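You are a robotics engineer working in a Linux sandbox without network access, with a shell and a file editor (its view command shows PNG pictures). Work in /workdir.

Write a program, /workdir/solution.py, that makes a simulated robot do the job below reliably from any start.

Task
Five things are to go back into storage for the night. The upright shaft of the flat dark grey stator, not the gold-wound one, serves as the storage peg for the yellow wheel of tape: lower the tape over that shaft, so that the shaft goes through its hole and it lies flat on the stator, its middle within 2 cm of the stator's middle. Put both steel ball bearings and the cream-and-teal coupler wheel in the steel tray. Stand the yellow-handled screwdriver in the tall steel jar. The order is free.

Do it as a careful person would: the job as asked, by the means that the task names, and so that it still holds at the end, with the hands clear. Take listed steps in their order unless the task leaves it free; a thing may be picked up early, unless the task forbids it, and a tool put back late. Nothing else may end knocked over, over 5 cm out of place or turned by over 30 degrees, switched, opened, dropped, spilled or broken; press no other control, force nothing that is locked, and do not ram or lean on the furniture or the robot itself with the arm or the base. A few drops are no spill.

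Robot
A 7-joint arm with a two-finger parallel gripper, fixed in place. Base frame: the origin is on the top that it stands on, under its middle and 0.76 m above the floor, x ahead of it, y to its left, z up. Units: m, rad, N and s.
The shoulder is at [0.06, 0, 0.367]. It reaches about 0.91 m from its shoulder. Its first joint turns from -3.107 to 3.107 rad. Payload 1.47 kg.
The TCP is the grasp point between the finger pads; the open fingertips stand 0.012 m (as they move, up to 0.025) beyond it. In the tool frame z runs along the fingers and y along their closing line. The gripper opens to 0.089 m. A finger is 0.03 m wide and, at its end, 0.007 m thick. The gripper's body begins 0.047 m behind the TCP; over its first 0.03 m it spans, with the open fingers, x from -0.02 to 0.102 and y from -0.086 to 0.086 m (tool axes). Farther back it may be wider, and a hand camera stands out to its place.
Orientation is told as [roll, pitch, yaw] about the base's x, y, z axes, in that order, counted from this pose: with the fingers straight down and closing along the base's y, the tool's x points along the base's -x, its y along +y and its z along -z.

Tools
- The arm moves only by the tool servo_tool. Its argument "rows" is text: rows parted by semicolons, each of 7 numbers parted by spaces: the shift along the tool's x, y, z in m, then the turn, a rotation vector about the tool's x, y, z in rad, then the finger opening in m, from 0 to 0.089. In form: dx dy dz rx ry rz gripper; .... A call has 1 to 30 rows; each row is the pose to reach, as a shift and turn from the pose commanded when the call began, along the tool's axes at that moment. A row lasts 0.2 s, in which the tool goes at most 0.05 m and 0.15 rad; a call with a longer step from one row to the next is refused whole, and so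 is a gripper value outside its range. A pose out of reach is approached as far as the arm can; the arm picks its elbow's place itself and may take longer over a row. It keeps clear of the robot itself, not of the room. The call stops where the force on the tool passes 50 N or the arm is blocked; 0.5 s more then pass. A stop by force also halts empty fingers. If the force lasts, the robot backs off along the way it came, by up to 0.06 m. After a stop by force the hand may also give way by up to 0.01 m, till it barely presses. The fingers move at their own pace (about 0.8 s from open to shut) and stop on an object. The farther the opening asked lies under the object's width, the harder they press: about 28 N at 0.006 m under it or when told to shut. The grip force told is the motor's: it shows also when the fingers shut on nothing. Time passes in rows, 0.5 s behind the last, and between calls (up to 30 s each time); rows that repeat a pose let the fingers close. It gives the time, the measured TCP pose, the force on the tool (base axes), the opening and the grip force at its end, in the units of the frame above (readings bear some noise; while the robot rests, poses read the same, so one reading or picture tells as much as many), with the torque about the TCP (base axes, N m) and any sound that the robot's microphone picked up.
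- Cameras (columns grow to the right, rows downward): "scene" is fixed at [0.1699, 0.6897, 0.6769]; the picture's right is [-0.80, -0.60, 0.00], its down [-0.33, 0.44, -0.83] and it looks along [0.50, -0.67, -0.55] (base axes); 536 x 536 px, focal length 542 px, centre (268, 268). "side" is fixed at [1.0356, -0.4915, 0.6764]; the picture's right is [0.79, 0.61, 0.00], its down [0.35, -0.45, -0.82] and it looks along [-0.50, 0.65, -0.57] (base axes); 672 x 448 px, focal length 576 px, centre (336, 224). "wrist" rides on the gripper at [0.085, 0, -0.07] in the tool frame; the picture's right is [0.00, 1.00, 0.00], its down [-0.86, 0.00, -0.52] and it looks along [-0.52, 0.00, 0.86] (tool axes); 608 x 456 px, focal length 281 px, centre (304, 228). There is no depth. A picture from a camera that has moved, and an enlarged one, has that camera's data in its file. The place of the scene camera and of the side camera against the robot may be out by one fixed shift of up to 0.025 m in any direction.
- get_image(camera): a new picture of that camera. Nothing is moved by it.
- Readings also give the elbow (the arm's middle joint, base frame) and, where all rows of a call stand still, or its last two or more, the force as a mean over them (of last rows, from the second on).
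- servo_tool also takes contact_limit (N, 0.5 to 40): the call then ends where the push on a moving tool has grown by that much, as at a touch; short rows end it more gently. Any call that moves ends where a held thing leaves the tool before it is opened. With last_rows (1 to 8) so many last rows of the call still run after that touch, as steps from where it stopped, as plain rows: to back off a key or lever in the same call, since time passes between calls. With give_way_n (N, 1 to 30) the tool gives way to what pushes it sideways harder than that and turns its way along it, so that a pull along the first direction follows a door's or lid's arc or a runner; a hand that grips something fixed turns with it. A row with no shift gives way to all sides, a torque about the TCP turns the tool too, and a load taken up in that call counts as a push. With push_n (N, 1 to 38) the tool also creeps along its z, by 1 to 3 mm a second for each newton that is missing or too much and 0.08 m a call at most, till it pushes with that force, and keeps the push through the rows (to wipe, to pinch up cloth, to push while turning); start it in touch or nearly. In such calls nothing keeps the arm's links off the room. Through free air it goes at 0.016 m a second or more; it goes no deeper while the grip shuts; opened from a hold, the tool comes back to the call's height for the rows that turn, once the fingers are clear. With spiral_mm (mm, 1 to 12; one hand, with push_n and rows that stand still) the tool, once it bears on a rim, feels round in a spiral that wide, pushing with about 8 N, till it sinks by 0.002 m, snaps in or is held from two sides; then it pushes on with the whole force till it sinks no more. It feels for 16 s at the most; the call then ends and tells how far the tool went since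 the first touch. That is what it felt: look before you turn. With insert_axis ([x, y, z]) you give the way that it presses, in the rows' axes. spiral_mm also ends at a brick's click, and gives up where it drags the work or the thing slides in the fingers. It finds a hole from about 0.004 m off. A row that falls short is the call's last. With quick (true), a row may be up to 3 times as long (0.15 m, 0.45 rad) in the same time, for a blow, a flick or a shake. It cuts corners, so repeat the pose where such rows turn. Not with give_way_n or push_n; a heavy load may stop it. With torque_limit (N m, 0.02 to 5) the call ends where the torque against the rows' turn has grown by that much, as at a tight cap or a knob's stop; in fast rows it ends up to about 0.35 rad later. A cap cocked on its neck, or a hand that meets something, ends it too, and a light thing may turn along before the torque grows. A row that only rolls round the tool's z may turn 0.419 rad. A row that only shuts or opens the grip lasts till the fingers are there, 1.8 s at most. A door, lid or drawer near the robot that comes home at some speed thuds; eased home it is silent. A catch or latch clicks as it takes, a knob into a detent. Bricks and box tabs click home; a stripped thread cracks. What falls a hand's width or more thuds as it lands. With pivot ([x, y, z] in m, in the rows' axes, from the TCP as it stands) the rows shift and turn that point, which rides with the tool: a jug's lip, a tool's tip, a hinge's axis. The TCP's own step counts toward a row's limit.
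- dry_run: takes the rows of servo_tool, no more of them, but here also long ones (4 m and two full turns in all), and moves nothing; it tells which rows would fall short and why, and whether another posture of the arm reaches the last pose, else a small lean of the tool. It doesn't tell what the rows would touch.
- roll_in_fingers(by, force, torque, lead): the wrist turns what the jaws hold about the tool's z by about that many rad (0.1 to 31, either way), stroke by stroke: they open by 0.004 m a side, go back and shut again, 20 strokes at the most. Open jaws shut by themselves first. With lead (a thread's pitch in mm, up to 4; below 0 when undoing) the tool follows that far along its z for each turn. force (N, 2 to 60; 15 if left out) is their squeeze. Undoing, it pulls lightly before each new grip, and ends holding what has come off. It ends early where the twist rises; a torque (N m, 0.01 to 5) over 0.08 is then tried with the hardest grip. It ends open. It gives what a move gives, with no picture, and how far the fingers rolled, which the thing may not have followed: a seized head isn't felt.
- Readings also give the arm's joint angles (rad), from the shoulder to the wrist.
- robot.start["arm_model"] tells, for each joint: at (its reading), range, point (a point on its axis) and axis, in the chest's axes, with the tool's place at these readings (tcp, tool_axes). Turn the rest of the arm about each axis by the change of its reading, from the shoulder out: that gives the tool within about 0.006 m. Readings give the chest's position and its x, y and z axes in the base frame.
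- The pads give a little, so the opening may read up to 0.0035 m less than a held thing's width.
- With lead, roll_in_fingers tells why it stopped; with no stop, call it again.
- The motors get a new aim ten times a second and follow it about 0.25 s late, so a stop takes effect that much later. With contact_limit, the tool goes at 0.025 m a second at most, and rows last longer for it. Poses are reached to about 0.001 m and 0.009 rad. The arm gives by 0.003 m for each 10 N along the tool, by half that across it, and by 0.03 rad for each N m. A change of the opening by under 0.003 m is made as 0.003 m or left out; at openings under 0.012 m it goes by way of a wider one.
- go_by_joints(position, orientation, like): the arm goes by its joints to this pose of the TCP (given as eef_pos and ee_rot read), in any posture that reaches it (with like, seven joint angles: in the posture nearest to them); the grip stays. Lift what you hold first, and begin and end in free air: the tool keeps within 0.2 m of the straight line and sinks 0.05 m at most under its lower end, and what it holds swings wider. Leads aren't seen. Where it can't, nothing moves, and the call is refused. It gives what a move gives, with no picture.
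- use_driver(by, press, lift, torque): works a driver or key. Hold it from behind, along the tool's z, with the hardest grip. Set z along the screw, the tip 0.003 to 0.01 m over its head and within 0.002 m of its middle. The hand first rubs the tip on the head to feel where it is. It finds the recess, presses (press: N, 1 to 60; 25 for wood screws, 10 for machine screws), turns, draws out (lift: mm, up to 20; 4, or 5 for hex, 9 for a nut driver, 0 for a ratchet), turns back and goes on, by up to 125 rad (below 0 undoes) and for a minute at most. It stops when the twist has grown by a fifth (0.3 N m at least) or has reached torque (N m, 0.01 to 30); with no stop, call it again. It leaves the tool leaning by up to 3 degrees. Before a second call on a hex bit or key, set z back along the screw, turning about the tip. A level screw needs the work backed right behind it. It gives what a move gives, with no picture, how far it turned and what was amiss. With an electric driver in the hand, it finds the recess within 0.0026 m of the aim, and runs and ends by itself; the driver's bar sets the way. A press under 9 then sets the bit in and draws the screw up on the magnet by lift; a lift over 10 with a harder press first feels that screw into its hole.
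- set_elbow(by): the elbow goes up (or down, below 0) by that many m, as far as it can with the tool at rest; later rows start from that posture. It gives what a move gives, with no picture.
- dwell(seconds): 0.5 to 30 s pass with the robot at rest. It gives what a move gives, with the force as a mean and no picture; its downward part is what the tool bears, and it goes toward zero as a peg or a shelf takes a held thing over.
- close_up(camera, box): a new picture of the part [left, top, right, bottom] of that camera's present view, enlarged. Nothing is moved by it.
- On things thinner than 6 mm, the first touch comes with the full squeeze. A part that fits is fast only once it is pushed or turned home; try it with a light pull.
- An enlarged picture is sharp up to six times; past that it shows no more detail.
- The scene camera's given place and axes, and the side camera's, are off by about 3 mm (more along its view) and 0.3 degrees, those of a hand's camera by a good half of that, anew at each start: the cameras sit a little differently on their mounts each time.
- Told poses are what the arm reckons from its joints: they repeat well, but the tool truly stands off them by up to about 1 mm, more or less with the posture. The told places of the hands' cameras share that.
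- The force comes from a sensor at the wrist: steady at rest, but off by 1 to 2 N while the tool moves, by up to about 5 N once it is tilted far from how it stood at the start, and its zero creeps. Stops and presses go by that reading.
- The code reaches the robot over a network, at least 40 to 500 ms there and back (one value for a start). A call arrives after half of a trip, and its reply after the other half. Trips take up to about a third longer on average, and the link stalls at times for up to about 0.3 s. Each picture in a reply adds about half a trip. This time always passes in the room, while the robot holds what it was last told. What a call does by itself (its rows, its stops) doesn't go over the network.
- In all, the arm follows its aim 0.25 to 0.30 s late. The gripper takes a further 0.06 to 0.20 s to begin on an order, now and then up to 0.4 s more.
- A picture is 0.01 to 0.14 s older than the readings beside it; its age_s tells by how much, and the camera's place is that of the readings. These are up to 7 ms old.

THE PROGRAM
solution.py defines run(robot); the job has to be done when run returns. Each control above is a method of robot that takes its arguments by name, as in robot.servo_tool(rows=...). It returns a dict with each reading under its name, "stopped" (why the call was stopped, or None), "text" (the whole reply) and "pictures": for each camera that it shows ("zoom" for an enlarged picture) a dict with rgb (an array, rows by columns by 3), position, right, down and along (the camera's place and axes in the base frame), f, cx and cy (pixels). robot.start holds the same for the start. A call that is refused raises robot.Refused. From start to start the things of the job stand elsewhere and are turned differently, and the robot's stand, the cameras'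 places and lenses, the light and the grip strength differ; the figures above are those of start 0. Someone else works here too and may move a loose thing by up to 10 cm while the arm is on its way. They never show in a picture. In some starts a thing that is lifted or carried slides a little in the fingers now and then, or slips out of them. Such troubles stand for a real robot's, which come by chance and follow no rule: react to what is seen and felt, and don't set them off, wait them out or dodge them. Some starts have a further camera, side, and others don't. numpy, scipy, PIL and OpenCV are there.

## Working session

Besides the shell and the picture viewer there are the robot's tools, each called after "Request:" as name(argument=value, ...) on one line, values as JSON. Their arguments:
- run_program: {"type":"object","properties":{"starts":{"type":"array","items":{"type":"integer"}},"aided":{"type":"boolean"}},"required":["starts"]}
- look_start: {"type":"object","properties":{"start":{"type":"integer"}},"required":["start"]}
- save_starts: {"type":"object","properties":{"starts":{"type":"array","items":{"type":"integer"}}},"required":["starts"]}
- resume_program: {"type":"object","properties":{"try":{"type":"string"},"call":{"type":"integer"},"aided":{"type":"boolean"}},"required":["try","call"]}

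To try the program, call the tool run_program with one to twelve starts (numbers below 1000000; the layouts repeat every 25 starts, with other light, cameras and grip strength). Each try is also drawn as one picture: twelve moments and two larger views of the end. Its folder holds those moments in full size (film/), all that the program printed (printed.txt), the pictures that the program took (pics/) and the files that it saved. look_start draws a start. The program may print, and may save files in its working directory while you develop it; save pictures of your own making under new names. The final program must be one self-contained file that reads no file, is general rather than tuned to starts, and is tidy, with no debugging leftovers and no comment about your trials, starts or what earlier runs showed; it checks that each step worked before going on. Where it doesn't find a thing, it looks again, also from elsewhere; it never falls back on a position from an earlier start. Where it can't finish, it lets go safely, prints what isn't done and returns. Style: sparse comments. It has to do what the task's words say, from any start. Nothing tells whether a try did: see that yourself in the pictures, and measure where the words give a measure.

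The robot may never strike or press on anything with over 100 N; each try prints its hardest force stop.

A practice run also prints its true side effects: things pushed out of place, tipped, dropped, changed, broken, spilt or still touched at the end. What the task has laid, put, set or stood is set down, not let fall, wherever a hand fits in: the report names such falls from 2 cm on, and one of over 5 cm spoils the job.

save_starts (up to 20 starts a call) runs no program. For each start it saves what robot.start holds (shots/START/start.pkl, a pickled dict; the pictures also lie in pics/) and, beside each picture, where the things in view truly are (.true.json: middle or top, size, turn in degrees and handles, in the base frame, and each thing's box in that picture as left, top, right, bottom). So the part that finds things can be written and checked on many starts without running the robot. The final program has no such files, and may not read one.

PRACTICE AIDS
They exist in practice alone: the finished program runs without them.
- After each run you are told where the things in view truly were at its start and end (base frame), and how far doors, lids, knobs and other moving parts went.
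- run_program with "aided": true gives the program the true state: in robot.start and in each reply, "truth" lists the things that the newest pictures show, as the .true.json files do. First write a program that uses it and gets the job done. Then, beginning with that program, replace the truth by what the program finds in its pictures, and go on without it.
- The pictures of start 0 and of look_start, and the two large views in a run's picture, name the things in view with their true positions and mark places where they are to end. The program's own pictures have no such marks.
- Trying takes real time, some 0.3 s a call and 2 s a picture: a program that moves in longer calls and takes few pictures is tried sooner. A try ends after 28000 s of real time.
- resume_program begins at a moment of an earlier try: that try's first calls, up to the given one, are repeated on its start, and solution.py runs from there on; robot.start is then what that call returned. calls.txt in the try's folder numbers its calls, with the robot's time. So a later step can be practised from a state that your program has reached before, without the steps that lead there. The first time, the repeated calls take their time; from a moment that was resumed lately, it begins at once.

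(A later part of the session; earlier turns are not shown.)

View /workdir/v/a.png

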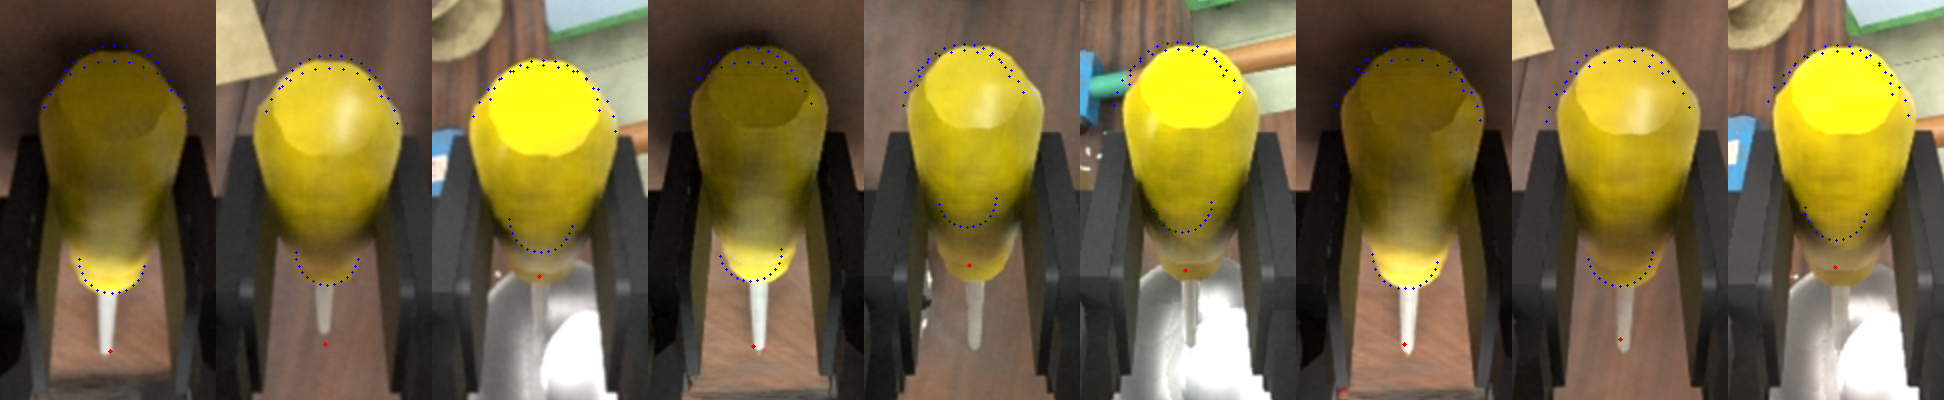

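```bash
cd /workdir; ls; ls dev src; wc -l src/*.py; cat src/a_head.py src/b_see.py
```

```text
dev
pics
runs
shots
solution.py
src
start0
v
dev:
base0.py
base1.py
build.sh
data.py
debug.py
ev0.py
ev1.py
lg.py
lst.py
m1.py
m2.py
m3.py
m4.py
mont.py
pp.py
see0.py
t1.py
t2.py
t3.py
t4.py
tr.py
util.py

src:
a_head.py
b_see.py
c_arm.py
d_job.py
   77 src/a_head.py
  293 src/b_see.py
  211 src/c_arm.py
  471 src/d_job.py
 1052 total
"""Night storage: tape over the stator's shaft, bearings and coupler in the tray, screwdriver in the jar."""

from collections import Counter
from dataclasses import dataclass
from itertools import product

import cv2
import numpy as np
from scipy.ndimage import map_coordinates
from scipy.spatial.transform import Rotation

SHOULDER = np.array([0.06, 0.0, 0.367])
UP = np.array([0.0, 0.0, 1.0])
OPEN = 0.089

# Sizes of the things, in m.
TOP = {"bearing": 0.010, "coupler": 0.026, "tape": 0.018, "driver": 0.011,
       "stator": 0.025, "tray": 0.035, "jar": 0.122, "stand": 0.142}
RADIUS = {"bearing": 0.0158, "coupler": 0.0255, "tape": 0.0257, "driver": 0.0115,
          "stator": 0.062, "jar": 0.055, "stand": 0.078}
TRAY_HALF = np.array([0.109, 0.079])
TRAY_FLOOR = 0.004
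SHAFT_TOP, SHAFT_RADIUS = 0.067, 0.008
JAR_MOUTH, JAR_FOOT, JAR_FLOOR = 0.049, 0.044, 0.003
DRIVER_LENGTH, NECK, HANDLE_MIDDLE, BLADE_RADIUS = 0.269, 0.179, 0.224, 0.0033


class Trouble(Exception):
    """A step did not work; the bench has to be looked at again."""


@dataclass(eq=False)
class Thing:
    """A thing as seen. The driver's xy is its handle's middle and its angle points to the tip."""
    kind: str
    xy: np.ndarray
    angle: float = 0.0
    score: float = 1.0
    base: float = 0.0

    @property
    def top(self):
        return self.base + TOP[self.kind]

    @property
    def standing(self):
        return self.kind == "driver" and self.base > TOP["jar"]


def wrap(angle):
    return (angle + np.pi) % (2 * np.pi) - np.pi


def unit(angle):
    return np.stack([np.cos(angle), np.sin(angle)], -1)


def normed(vector):
    return vector / np.linalg.norm(vector, axis=-1, keepdims=True)


def turn2(points, angle):
    c, s = np.cos(angle), np.sin(angle)
    return np.asarray(points) @ np.array([[c, s], [-s, c]])


def dist(a, b):
    return float(np.linalg.norm(np.asarray(a) - b))


def azimuth(point):
    return np.arctan2(point[1] - SHOULDER[1], point[0] - SHOULDER[0])


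def ramp(x, zero, one):
    return np.clip((x - zero) / (one - zero), 0, 1)


# ---------------------------------------------------------------- seeing

class Picture:
    """A camera picture in log colours, with a mask of what the hand does not hide."""

    def __init__(self, data, hidden=()):
        self.position = np.asarray(data["position"], float)
        lens = np.array([[data["f"], 0, data["cx"] - 0.5], [0, data["f"], data["cy"] - 0.5], [0, 0, 1]])
        self.matrix = lens @ np.array([data["right"], data["down"], data["along"]])
        self.focal = data["f"]
        self.log = np.log(np.asarray(data["rgb"], np.float32) + 12)
        self.free = np.ones(self.log.shape[:2], np.float32)
        for corners in hidden:
            cv2.fillConvexPoly(self.free, cv2.convexHull(self.project(corners).astype(np.int32)), 0)

    def project(self, points):
        p = (np.asarray(points) - self.position) @ self.matrix.T
        return p[..., :2] / np.maximum(p[..., 2:], 1e-3)

    def sample(self, channel, points):
        uv = self.project(points)
        return map_coordinates(channel, [uv[..., 1], uv[..., 0]], order=1, mode="constant")

    def shows(self, points):
        return self.sample(self.free, points) > 0.99


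def yellowness(log):
    return 2.5 * log[..., 1] - log[..., 2] - 1.5 * log[..., 0]


def circle(radius):
    """An outline: rows of x, y and the direction of the outward normal."""
    a = np.linspace(0, 2 * np.pi, 160, endpoint=False)
    return np.c_[radius * unit(a), a]


def band(inner, outer):
    return np.concatenate([circle(r)[:, :2] for r in np.linspace(inner, outer, 8)])


def edge(start, end):
    """A straight outline whose normal points to the right of its way."""
    way = np.subtract(end, start)
    points = np.linspace(start, end, int(np.hypot(*way) / 0.001) + 2)
    return np.c_[points, np.full(len(points), np.arctan2(-way[0], way[1]))]


def rails(x0, x1, half):
    return np.r_[edge((x0, -half), (x1, -half)), edge((x1, half), (x0, half))]


def box_outline(hx, hy, corner):
    return np.r_[rails(corner - hx, hx - corner, hy),
                 edge((hx, corner - hy), (hx, hy - corner)), edge((-hx, hy - corner), (-hx, corner - hy))]


class Plan:
    """A picture redrawn from straight above, true to scale at height z."""

    def __init__(self, picture, z, middle, half, cell):
        n = int(half / cell)
        self.cell, self.origin = cell, np.asarray(middle[:2]) - n * cell
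        warp = picture.matrix @ np.array([[cell, 0, 0], [0, cell, 0], np.r_[self.origin, z] - picture.position]).T
        pixel = dist(np.r_[middle[:2], z], picture.position) / picture.focal
        log = cv2.GaussianBlur(picture.log, (0, 0), 0.45 * cell / pixel) if cell > pixel else picture.log
        size, flags = (2 * n + 1,) * 2, cv2.WARP_INVERSE_MAP | cv2.INTER_LINEAR
        self.log = cv2.warpPerspective(log, warp, size, flags=flags, borderMode=cv2.BORDER_REPLICATE)
        steps = np.arange(size[0])
        ahead = warp[2, 0] * steps + warp[2, 1] * steps[:, None] + warp[2, 2] > 0.02
        self.seen = ((cv2.warpPerspective(picture.free, warp, size, flags=flags) > 0.99) & ahead).astype(np.float32)
        self.blur = float(np.clip(0.6 * pixel / cell, 1.0, 2.0))

    @staticmethod
    def correlate(image, kernel):
        return cv2.filter2D(image, -1, kernel.astype(np.float32), borderType=cv2.BORDER_CONSTANT)

    def kernel(self, points, weights):
        k = int(np.abs(points).max() / self.cell) + 2
        at = points / self.cell + k
        low = np.floor(at).astype(int)
        out = np.zeros((2 * k + 1, 2 * k + 1))
        for step in product((0, 1), repeat=2):
            share = np.prod(1 - np.abs(at - low - step), axis=1)
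            np.add.at(out, (low[:, 1] + step[1], low[:, 0] + step[0]), share * weights / len(points))
        return out

    def mean(self, image, points, least=0.9):
        """Mean of the image over the visible points, at every place; fades where too few are visible."""
        kernel = self.kernel(points, 1.0)
        seen = self.seen if image.ndim == 2 else self.seen[..., None]
        share = self.correlate(self.seen, kernel)
        return self.correlate(image * seen, kernel) / np.maximum(share, least).reshape(seen.shape)

    def colour(self, inner, outer):
        """Mean red-over-green and green-over-blue of a ring about every place."""
        mean = self.mean(self.log, band(inner, outer), 0.2)
        return mean[..., 0] - mean[..., 1], mean[..., 1] - mean[..., 2]

    def spread(self, channel, points):
        mean = self.mean(channel, points, 0.2)
        return np.sqrt(np.maximum(self.mean(channel * channel, points, 0.2) - mean * mean, 0))

    def gradient(self, channel):
        smooth = cv2.GaussianBlur(channel, (0, 0), self.blur)
        return cv2.Sobel(smooth, -1, 1, 0) / 8, cv2.Sobel(smooth, -1, 0, 1) / 8

    def slopes(self, channel):
        """Unit vectors that point to the lower values of a channel."""
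        gx, gy = self.gradient(channel)
        scale = -self.seen / np.sqrt(gx * gx + gy * gy + (0.03 / self.blur) ** 2)
        return gx * scale, gy * scale, 1

    def edges(self):
        """Edge directions at doubled angle, so that it doesn't matter which side is brighter."""
        gx, gy = self.gradient(self.log)
        a, b, power = (cv2.GaussianBlur(v.mean(2), (0, 0), 0.8 * self.blur)
                       for v in (gx * gx - gy * gy, 2 * gx * gy, gx * gx + gy * gy))
        scale = self.seen / (power + (0.025 / self.blur) ** 2)
        return a * scale, b * scale, 2

    def match(self, field, outline, angle=0.0, least=0.9):
        """How well the field agrees with an outline's normals, from -1 to 1, at every place."""
        fx, fy, order = field
        points, normals = turn2(outline[:, :2], angle), order * (outline[:, 2] + angle)
        total = (self.correlate(fx, self.kernel(points, np.cos(normals)))
                 + self.correlate(fy, self.kernel(points, np.sin(normals))))
        return total / np.maximum(self.correlate(self.seen, self.kernel(points, 1.0)), least)

    def peaks(self, score, least, apart):
        score = score.copy()
        k = max(2, int(0.003 / self.cell))
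        while True:
            row, col = np.unravel_index(score.argmax(), score.shape)
            best = float(score[row, col])
            if best < least:
                return
            rows, cols = np.mgrid[max(row - k, 0):min(row + k + 1, score.shape[0]),
                                  max(col - k, 0):min(col + k + 1, score.shape[1])]
            weight = np.maximum(score[rows, cols] - 0.93 * best, 0)
            at = np.array([(cols * weight).sum(), (rows * weight).sum()]) / weight.sum()
            yield best, self.origin + at * self.cell, (row, col)
            cv2.circle(score, (int(col), int(row)), int(apart / self.cell), 0, -1)


def greyness(plan, inner, outer, limit):
    tint = np.abs(np.diff(cv2.GaussianBlur(plan.log, (0, 0), 1.0), axis=2)).max(2)
    return ramp(plan.mean(tint, band(inner, outer), 0.2), limit + 0.1, limit)


def score_bearing(plan, _):
    slopes = plan.slopes(plan.log[..., 2])
    rim = np.maximum(plan.match(slopes, circle(0.0155)), plan.match(plan.edges(), circle(0.0155)))
    yield np.minimum(rim, -plan.match(slopes, circle(0.0058))) * greyness(plan, 0.0085, 0.013, 0.15)


def score_coupler(plan, _):
    slopes = plan.slopes(plan.log[..., 1])
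    rim = np.maximum(plan.match(slopes, circle(0.0253)), 1.15 * plan.match(plan.edges(), circle(0.0253)))
    red, green = plan.colour(0.012, 0.021)
    cream = ramp(np.abs(red), 0.22, 0.12) * ramp(np.abs(green - 0.1), 0.26, 0.18)
    plain = ramp(plan.spread(plan.log[..., 1], band(0.012, 0.021)), 0.22, 0.12)
    yield np.minimum(rim, -plan.match(slopes, circle(0.0087))) * cream * plain


def score_tape(plan, _):
    slopes = plan.slopes(plan.log[..., 1])
    rim = np.maximum(plan.match(slopes, circle(0.0257)), plan.match(plan.edges(), circle(0.0257)))
    red, green = plan.colour(0.0205, 0.024)
    yield np.minimum(rim, -plan.match(slopes, circle(0.0172))) * ramp(green - red, 0.08, 0.2)


def score_stator(plan, _):
    """The flat stator has 14 dark slots in a grey ring."""
    points, blue = band(0.048, 0.057), plan.log[..., 2]
    mean, spread = plan.mean(blue, points, 0.2), plan.spread(blue, points) + 0.03
    share = np.maximum(plan.correlate(plan.seen, plan.kernel(points, 1.0)), 0.7)
    waves = []
    for weights in unit(14 * np.arctan2(points[:, 1], points[:, 0])).T:
        kernel = plan.kernel(points, weights)
        waves.append(plan.correlate(blue * plan.seen, kernel) - mean * plan.correlate(plan.seen, kernel))
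    grey = greyness(plan, 0.048, 0.057, 0.3) * greyness(plan, 0.012, 0.028, 0.3)
    yield 2 * np.hypot(*waves) / share / spread * grey


def score_jar(plan, _):
    yield 1.1 * plan.match(plan.edges(), circle(0.0545), least=0.7) * greyness(plan, 0.01, 0.046, 0.18)


def score_stand(plan, _):
    """The gold-wound stator on its stand: copper coils inside a bright rim."""
    slopes = plan.slopes(plan.log[..., 1])
    rim = plan.match(slopes, circle(0.077), least=0.55) - plan.match(slopes, circle(0.069), least=0.55)
    yield 0.55 * rim * ramp(plan.colour(0.036, 0.057)[0], 0.15, 0.25)


def score_tray(plan, angles):
    edges, outline = plan.edges(), box_outline(*TRAY_HALF, 0.012)
    grey = greyness(plan, 0.01, 0.06, 0.16)
    for angle in angles:
        yield 1.05 * plan.match(edges, outline, angle, least=0.6) * grey


def score_handle(plan, angles):
    yellow = yellowness(plan.log)
    slopes, gate = plan.slopes(yellow), ramp(plan.mean(yellow, band(0.002, 0.007)), 0.12, 0.28)
    outline = np.r_[rails(-0.041, 0.018, 0.0113), rails(0.026, 0.043, 0.0095),
                    edge((-0.045, 0.008), (-0.045, -0.008)), edge((0.045, -0.008), (0.045, 0.008))]
    for angle in angles:
        yield plan.match(slopes, outline, angle) * gate


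def score_driver(plan, angles):
    edges, blade = plan.edges(), rails(0.05, 0.19, BLADE_RADIUS)
    for angle, handle in zip(angles, score_handle(plan, angles)):
        yield handle * (0.6 + 0.4 * plan.match(edges, blade, angle, least=0.15))


# For each kind: its scorer, the plan's cell size, the shape's extent and the least score.
FINDERS = {"bearing": (score_bearing, 0.001, 0.02, 0.84), "coupler": (score_coupler, 0.0015, 0.03, 0.68),
           "tape": (score_tape, 0.0012, 0.03, 0.8), "stator": (score_stator, 0.0015, 0.065, 0.72),
           "jar": (score_jar, 0.002, 0.06, 0.76), "stand": (score_stand, 0.003, 0.085, 0.65),
           "tray": (score_tray, 0.0015, 0.14, 0.8), "driver": (score_driver, 0.0015, 0.2, 0.8)}
# Shapes that are not round are first searched coarsely, over half a turn.
ROUGH = {"tray": (score_tray, 0.004, 0.14, 0.65), "driver": (score_handle, 0.003, 0.05, 0.65)}


def search(picture, kind, finder, middle, half, base, angles=(0.0,), ease=1.0):
    scorer, cell, extent, least = finder
    plan = Plan(picture, base + TOP[kind], middle, half + extent, cell)
    maps = np.array(list(scorer(plan, angles)))
    return [Thing(kind, xy, angles[maps[:, row, col].argmax()], score, base)
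            for score, xy, (row, col) in plan.peaks(maps.max(0), ease * least, 0.03)
            if np.abs(xy - middle[:2]).max() <= half]


def find(picture, kind, middle, half, base=0.0):
    """All things of a kind within `half` of `middle` that stand at height `base`, the best first."""
    if kind not in ROUGH:
        return search(picture, kind, FINDERS[kind], middle, half, base)
    found = []
    for rough in search(picture, kind, ROUGH[kind], middle, half, base, np.arange(0, np.pi, 0.08))[:3]:
        angles = rough.angle + np.linspace(-0.07, 0.07, 11)
        if kind == "driver":
            angles = np.r_[angles, angles + np.pi]
        found += search(picture, kind, FINDERS[kind], rough.xy, 0.015, base, angles)[:1]
    return sorted(found, key=lambda thing: -thing.score)


def find_in_place(picture, thing):
    """A thing where it is expected; less proof is asked for there."""
    angles = thing.angle + (np.linspace(-0.06, 0.06, 9) if thing.kind in ROUGH else np.zeros(1))
    return search(picture, thing.kind, FINDERS[thing.kind], thing.xy, 0.012, thing.base, angles, ease=0.85)[:1]


def find_standing(pictures, jar):
    """The driver in the jar: a yellow bar over the rim, at the same place in two pictures."""
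    angles, backs = (grid.reshape(-1, 1) for grid in np.meshgrid(np.arange(0, 2 * np.pi, 0.04), np.arange(0, 0.045, 0.007)))
    toward = np.c_[unit(angles[:, 0]), np.zeros(len(angles))]
    tips = np.r_[jar.xy, JAR_FLOOR] - backs * toward
    ways = normed(np.r_[jar.xy, jar.top] + (JAR_MOUTH - BLADE_RADIUS) * toward - tips)
    spines = tips + np.linspace(NECK + 0.015, DRIVER_LENGTH - 0.01, 7)[:, None, None] * ways
    votes = []
    for picture in pictures:
        yellow, side = yellowness(picture.log), 0.021 * normed(np.cross(ways, spines - picture.position))
        beside = np.maximum(picture.sample(yellow, spines + side), picture.sample(yellow, spines - side))
        votes.append((ramp(picture.sample(yellow, spines) - beside, 0.1, 0.3) * picture.shows(spines)).mean(0))
    score = np.sort(votes, axis=0)[-2:].sum(0) / 2
    best = score.argmax()
    middle = spines[3, best]
    return [Thing("driver", middle[:2], angles[best, 0] + np.pi, score[best], middle[2])] if score[best] > 0.75 else []


def flats_angle(picture, coupler):
    """The direction of one of the flats of the coupler's eight-sided top."""
    a = np.linspace(0, 2 * np.pi, 96, endpoint=False)
    rings = [np.c_[coupler.xy + r * unit(a), np.full(len(a), coupler.top)] for r in (0.0248, 0.0256, 0.0264)]
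    colours = np.array([[picture.sample(picture.log[..., c], ring) for c in range(3)] for ring in rings])
    inside = np.c_[coupler.xy + 0.018 * unit(a), np.full(len(a), coupler.top)]
    cream = np.array([np.median(picture.sample(picture.log[..., c], inside)) for c in range(3)])
    off = np.tanh(np.abs(colours - cream[:, None]).sum(1) / 0.5).mean(0)
    return float(np.angle((off * np.exp(8j * a)).sum()) / 8)


def clutter_points(picture, middle):
    """Places near `middle` that look neither like the wooden top nor like the yellow mat."""
    plan = Plan(picture, 0.004, middle, 0.07, 0.002)
    red, green = plan.log[..., 0] - plan.log[..., 1], plan.log[..., 1] - plan.log[..., 2]
    bare = (red > 0.07) & (red < 0.5) & (green > 0.0)
    rows, cols = np.nonzero(~bare & (plan.seen > 0))
    return plan.origin + np.c_[cols, rows] * plan.cell
```

```bash
cd /workdir; cat src/c_arm.py; cat dev/build.sh dev/debug.py
```

```text
# ---------------------------------------------------------------- the hand and its room
# A pose is x, y, z, heading, tilt, spin. With no tilt the fingers point down and the hand camera stands out
# toward the heading; tilt swings the fingers toward the heading; spin rolls the hand about its own axis.

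def frame(pose):
    return Rotation.from_euler("ZYZ", [pose[3], -pose[4], -pose[5]]).as_matrix() @ np.diag([1.0, -1.0, -1.0])


def pose_at(point, heading, tilt=0.0, spin=0.0):
    """The heading is kept within half a turn of straight outward, where the last joint has its range."""
    outward = azimuth(point)
    return np.r_[point, outward + wrap(heading - outward), tilt, spin]


def tilted_pose(point, axes):
    heading, tilt, spin = Rotation.from_matrix(axes @ np.diag([1.0, -1.0, -1.0])).as_euler("ZYZ")
    return pose_at(point, heading + np.pi, tilt, wrap(np.pi - spin))


def raised(pose, by):
    return pose + [0, 0, by, 0, 0, 0]


def to_world(pose, points):
    return np.asarray(points) @ frame(pose).T + pose[:3]


def to_tool(pose, points):
    return (np.asarray(points) - pose[:3]) @ frame(pose)


def stretch(pose):
    """How far the wrist's centre is from the shoulder; the arm is straight at 0.649."""
    along = frame(pose)[:, 2]
    way = pose[:3] - 0.2467 * along - SHOULDER
    return np.hypot(way @ along, dist(way, (way @ along) * along) - 0.076)


def in_reach(pose):
    return 0.19 < stretch(pose) < 0.636


def fingertip(opening):
    """How far the fingertips stand beyond the TCP: they swing on 55 mm links."""
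    return np.sqrt(0.055 ** 2 - (opening / 2 - 0.009) ** 2) - 0.030


def hand_boxes(opening):
    tip, inner = fingertip(opening), opening / 2
    boxes = [((-0.022, 0.022), (-0.052, 0.052), (-0.09, -0.047)), ((-0.04, 0.04), (-0.052, 0.052), (-0.16, -0.09)),
             ((-0.057, -0.025), (-0.02, 0.02), (-0.11, -0.068)), ((0.04, 0.105), (-0.015, 0.015), (-0.11, -0.06)),
             ((-0.046, 0.046), (-0.046, 0.046), (-0.29, -0.16))]
    for side, (thick, back, front) in product((-1, 1), ((0.007, 0.018, 0.0), (0.014, 0.04, 0.018),
                                                        (0.03, 0.056, 0.04), (0.043, 0.085, 0.056))):
        boxes.append(((-0.015, 0.015), (side * inner, side * (inner + thick)), (tip - back, tip - front)))
    return boxes


def hand_points(opening):
    """Points on the hand's surface in the tool frame, closer together on the fingers."""
    points = []
    for box in hand_boxes(opening):
        step = 0.011 if box[2][1] > -0.04 else 0.025
        spans = [np.linspace(a, b, int(abs(b - a) / step) + 2) for a, b in box]
        points += [p for p in product(*spans) if any(v in ends for v, ends in zip(p, box))]
    return np.array(points)


def hand_shadow(opening):
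    """Corners of the parts of the hand that its camera sees, in the tool frame."""
    boxes = hand_boxes(opening)
    grow = np.array([[-1, 1], [-1, 1], [-1, 1]]) * 0.001
    return [np.array(list(product(*(np.sort(box) + grow)))) for box in boxes[:1] + boxes[5:]]


def block(xy, radius, top, half=(0.0, 0.0), angle=0.0):
    """An obstacle standing on the bench: a box with rounded corners."""
    return np.r_[xy, angle, half, radius, top]


ROBOT_BLOCKS = [block((-0.03, 0.043), 0.003, 0.102, (0.17, 0.172)), block(SHOULDER[:2], 0.065, 0.45)]


def blocks_of(thing):
    xy, angle = thing.xy, thing.angle
    if thing.kind == "tray":
        hx, hy = TRAY_HALF - 0.002
        return [block(xy + turn2(at, angle), 0.004, thing.top, half, angle)
                for at, half in (((0, hy), (hx, 0)), ((0, -hy), (hx, 0)), ((hx, 0), (0, hy)), ((-hx, 0), (0, hy)))]
    if thing.standing:
        return [block(xy, 0.025, thing.base + 0.05, (0.05, 0), angle)]
    if thing.kind == "driver":
        return [block(xy, RADIUS["driver"], 0.024, (0.036, 0), angle),
                block(xy + 0.134 * unit(angle), 0.004, 0.013, (0.09, 0), angle)]
    if thing.kind == "stator":
        return [block(xy, RADIUS["stator"], thing.top), block(xy, SHAFT_RADIUS, SHAFT_TOP)]
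    if thing.kind == "stand":
        return [block(xy, RADIUS["stand"] + 0.003, 0.155)]
    return [block(xy, RADIUS[thing.kind], thing.top)]


def clearance(points, blocks):
    """The least distance from world points to the obstacles, up to 5 cm."""
    least = 0.05
    low, high = points.min(0), points.max(0)
    for x, y, angle, hx, hy, radius, top in blocks:
        span = np.hypot(hx, hy) + radius + least
        if low[2] > top + least or x + span < low[0] or x - span > high[0] or y + span < low[1] or y - span > high[1]:
            continue
        local = np.maximum(np.abs(turn2(points[:, :2] - (x, y), -angle)) - (hx, hy), 0)
        beside, above = np.hypot(*local.T) - radius, points[:, 2] - top
        outside = np.hypot(np.maximum(beside, 0), np.maximum(above, 0))
        least = min(least, (outside + np.minimum(np.maximum(beside, above), 0)).min())
    return least


def between(start, end, step, turn):
    """Poses on the way from start to end, the start left out."""
    way = end - start
    count = max(1, int(np.ceil(max(np.linalg.norm(way[:3]) / step, np.abs(way[3:]).sum() / turn))))
    return [start + way * (i + 1) / count for i in range(count)]


class Arm:
    """Sends poses to the robot and keeps track of the commanded one."""

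    def __init__(self, robot):
        self.robot, self.opening = robot, OPEN
        self.read(robot.start)
        self.point, self.axes = self.told_point, self.told_axes
        self.pose = pose_at(self.point, np.arctan2(self.axes[1, 0], self.axes[0, 0]))

    def read(self, reply):
        self.reply, self.gap = reply, reply["finger_gap"]
        self.told_point = np.array(reply["eef_pos"])
        self.told_axes = Rotation.from_euler("xyz", reply["ee_rot"]).as_matrix() @ np.diag([-1.0, 1.0, -1.0])

    def rows(self, poses):
        rows = [np.r_[(pose[:3] - self.point) @ self.axes,
                      Rotation.from_matrix(self.axes.T @ frame(pose)).as_rotvec(), self.opening] for pose in poses]
        return "; ".join(" ".join(f"{value:.5f}" for value in row) for row in rows)

    def settle(self, poses):
        """Take the commanded pose from the rows, or from the readings where the arm did not get there."""
        def miss(pose):
            turn = Rotation.from_matrix(frame(pose).T @ self.told_axes).magnitude()
            return max(dist(pose[:3], self.told_point), 0.15 * turn)

        self.pose = min(poses, key=miss).copy() if self.reply["stopped"] or miss(poses[-1]) > 0.004 else poses[-1].copy()
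        self.point, self.axes = self.pose[:3].copy(), frame(self.pose)
        if miss(self.pose) > 0.003:
            self.axes = self.told_axes
        if self.reply["stopped"] or dist(self.point, self.told_point) > 0.0025:
            self.point = self.pose[:3] = self.told_point
        return not self.reply["stopped"] and miss(poses[-1]) < 0.008

    def follow(self, waypoints, step=0.04, **options):
        """Go through the waypoints, resting for a row at each; true if the last one was reached."""
        poses, start = [], self.pose
        for waypoint in waypoints:
            leg = between(start, waypoint, step, 0.13)
            if len(leg) > 2:
                leg = [(2 * start + leg[0]) / 3] + leg[:-1] + [(leg[-2] + 2 * leg[-1]) / 3, leg[-1]]
            poses, start = poses + poses[-1:] + leg, waypoint
        while poses:
            count = 1
            while count < min(30, len(poses)) and np.abs(poses[count][3:] - self.pose[3:]).sum() < 2.9:
                count += 1
            call, poses, begun = poses[:count], poses[count:], self.pose
            self.read(self.robot.servo_tool(rows=self.rows(call), **options))
            if not self.settle([begun] + call):
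                return False
        return True

    def move(self, *waypoints, step=0.04):
        if not self.follow(waypoints, step):
            raise Trouble(self.reply["stopped"] or "the arm fell short")

    def feel(self, goal, force=3.0):
        """Go slowly toward a pose; true if something was touched on the way."""
        self.follow([goal], step=0.004, contact_limit=force)
        return "force" in (self.reply["stopped"] or "")

    def grip(self, opening):
        self.opening = float(np.clip(opening, 0, OPEN))
        self.read(self.robot.servo_tool(rows=f"0 0 0 0 0 0 {self.opening:.4f}"))

    def can_reach(self, waypoints):
        poses = [pose for a, b in zip([self.pose] + waypoints, waypoints) for pose in between(a, b, 0.3, 0.8)]
        return "would fall short: row" not in self.robot.dry_run(rows=self.rows(poses[:30]))["text"]

    def jump(self, pose):
        """Go by the joints into a posture with the elbow up and the last joint mid-range."""
        orientation = Rotation.from_matrix(frame(pose) @ np.diag([-1.0, 1.0, -1.0])).as_euler("xyz")
        like = [float(azimuth(pose)), -0.3, 0.0, 1.8, 0.0, 1.0, 0.0]
        try:
            self.read(self.robot.go_by_joints(position=pose[:3].tolist(), orientation=orientation.tolist(), like=like))
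        except self.robot.Refused:
            return False
        return self.settle([pose])

    def twisted(self):
        joints = self.reply["joint angles"]
        return abs(joints[2]) > 1.4 or abs(joints[4]) > 1.8

    def look(self, hidden=()):
        data = self.robot.get_image(camera="wrist")["pictures"]["wrist"]
        parts = hand_shadow(self.gap) + list(hidden)
        return Picture(data, [part @ self.told_axes.T + self.told_point for part in parts])

#!/bin/bash
cd /workdir
cat src/a_head.py src/b_see.py src/c_arm.py src/d_job.py > solution.py
if [ "$1" = final ]; then sed -i -E '/^\s*say\(/d' solution.py; else cat dev/debug.py >> solution.py; fi
python3 -c "import solution" && rm -rf __pycache__


# ---- development only
import pickle, traceback
_LINES = []
def _fmt(x):
    if isinstance(x, Thing): return "%s(%.4f,%.4f a%.2f s%.2f b%.3f)" % (x.kind, *x.xy, x.angle, x.score, x.base)
    if isinstance(x, (list, tuple)): return "[" + " ".join(map(_fmt, x)) + "]"
    if isinstance(x, np.ndarray): return str(np.round(x, 4).tolist())
    if isinstance(x, float): return "%.4f" % x
    return str(x)
def say(*a): _LINES.append(" ".join(map(_fmt, a)))
class _Recorder:
    def __init__(s, robot):
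        s.robot, s.start, s.Refused, s.log, s.n, s.last = robot, robot.start, robot.Refused, [], 0, robot.start
    def __getattr__(s, name):
        def call(**kw):
            o = getattr(s.robot, name)(**kw); s.n += 1
            if "eef_pos" in o:
                s.last = o
                say(" #%d" % s.n, name[:5], "t", o["time_s"], o["eef_pos"], "F", o["wrist_force"], "gap", o["finger_gap"], "%.0fN" % o["gripper_force"], "q", np.round(o["joint angles"], 1), "ez %.2f" % o["elbow"][2], (o["stopped"] or "")[:150], *[l for l in o["text"].split("\n") if "sound" in l or "heard" in l or "short" in l])
            else: say(" #%d" % s.n, name, kw.get("camera", ""), o["text"][:200] if name == "dry_run" else "")
            for c, p in o.get("pictures", {}).items():
                s.log.append(dict(n=s.n, cam=c, pic={k: (v if k != "rgb" else cv2.imencode(".png", v)[1]) for k, v in p.items()}, truth=o.get("truth"), state={k: s.last[k] for k in ("eef_pos", "ee_rot", "finger_gap")}))
            return o
        return call
_run = run
def run(robot):
    rec = _Recorder(robot)
    try: _run(rec)
    except Exception: say(traceback.format_exc()); print(_LINES[-1][-600:])
    finally:
        open("log.txt", "w").write("\n".join(_LINES) + "\n")
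        pickle.dump(rec.log, open("log.pkl", "wb"))
        for l in _LINES:
            if l.startswith("TROUBLE"): print(l[:160])
```

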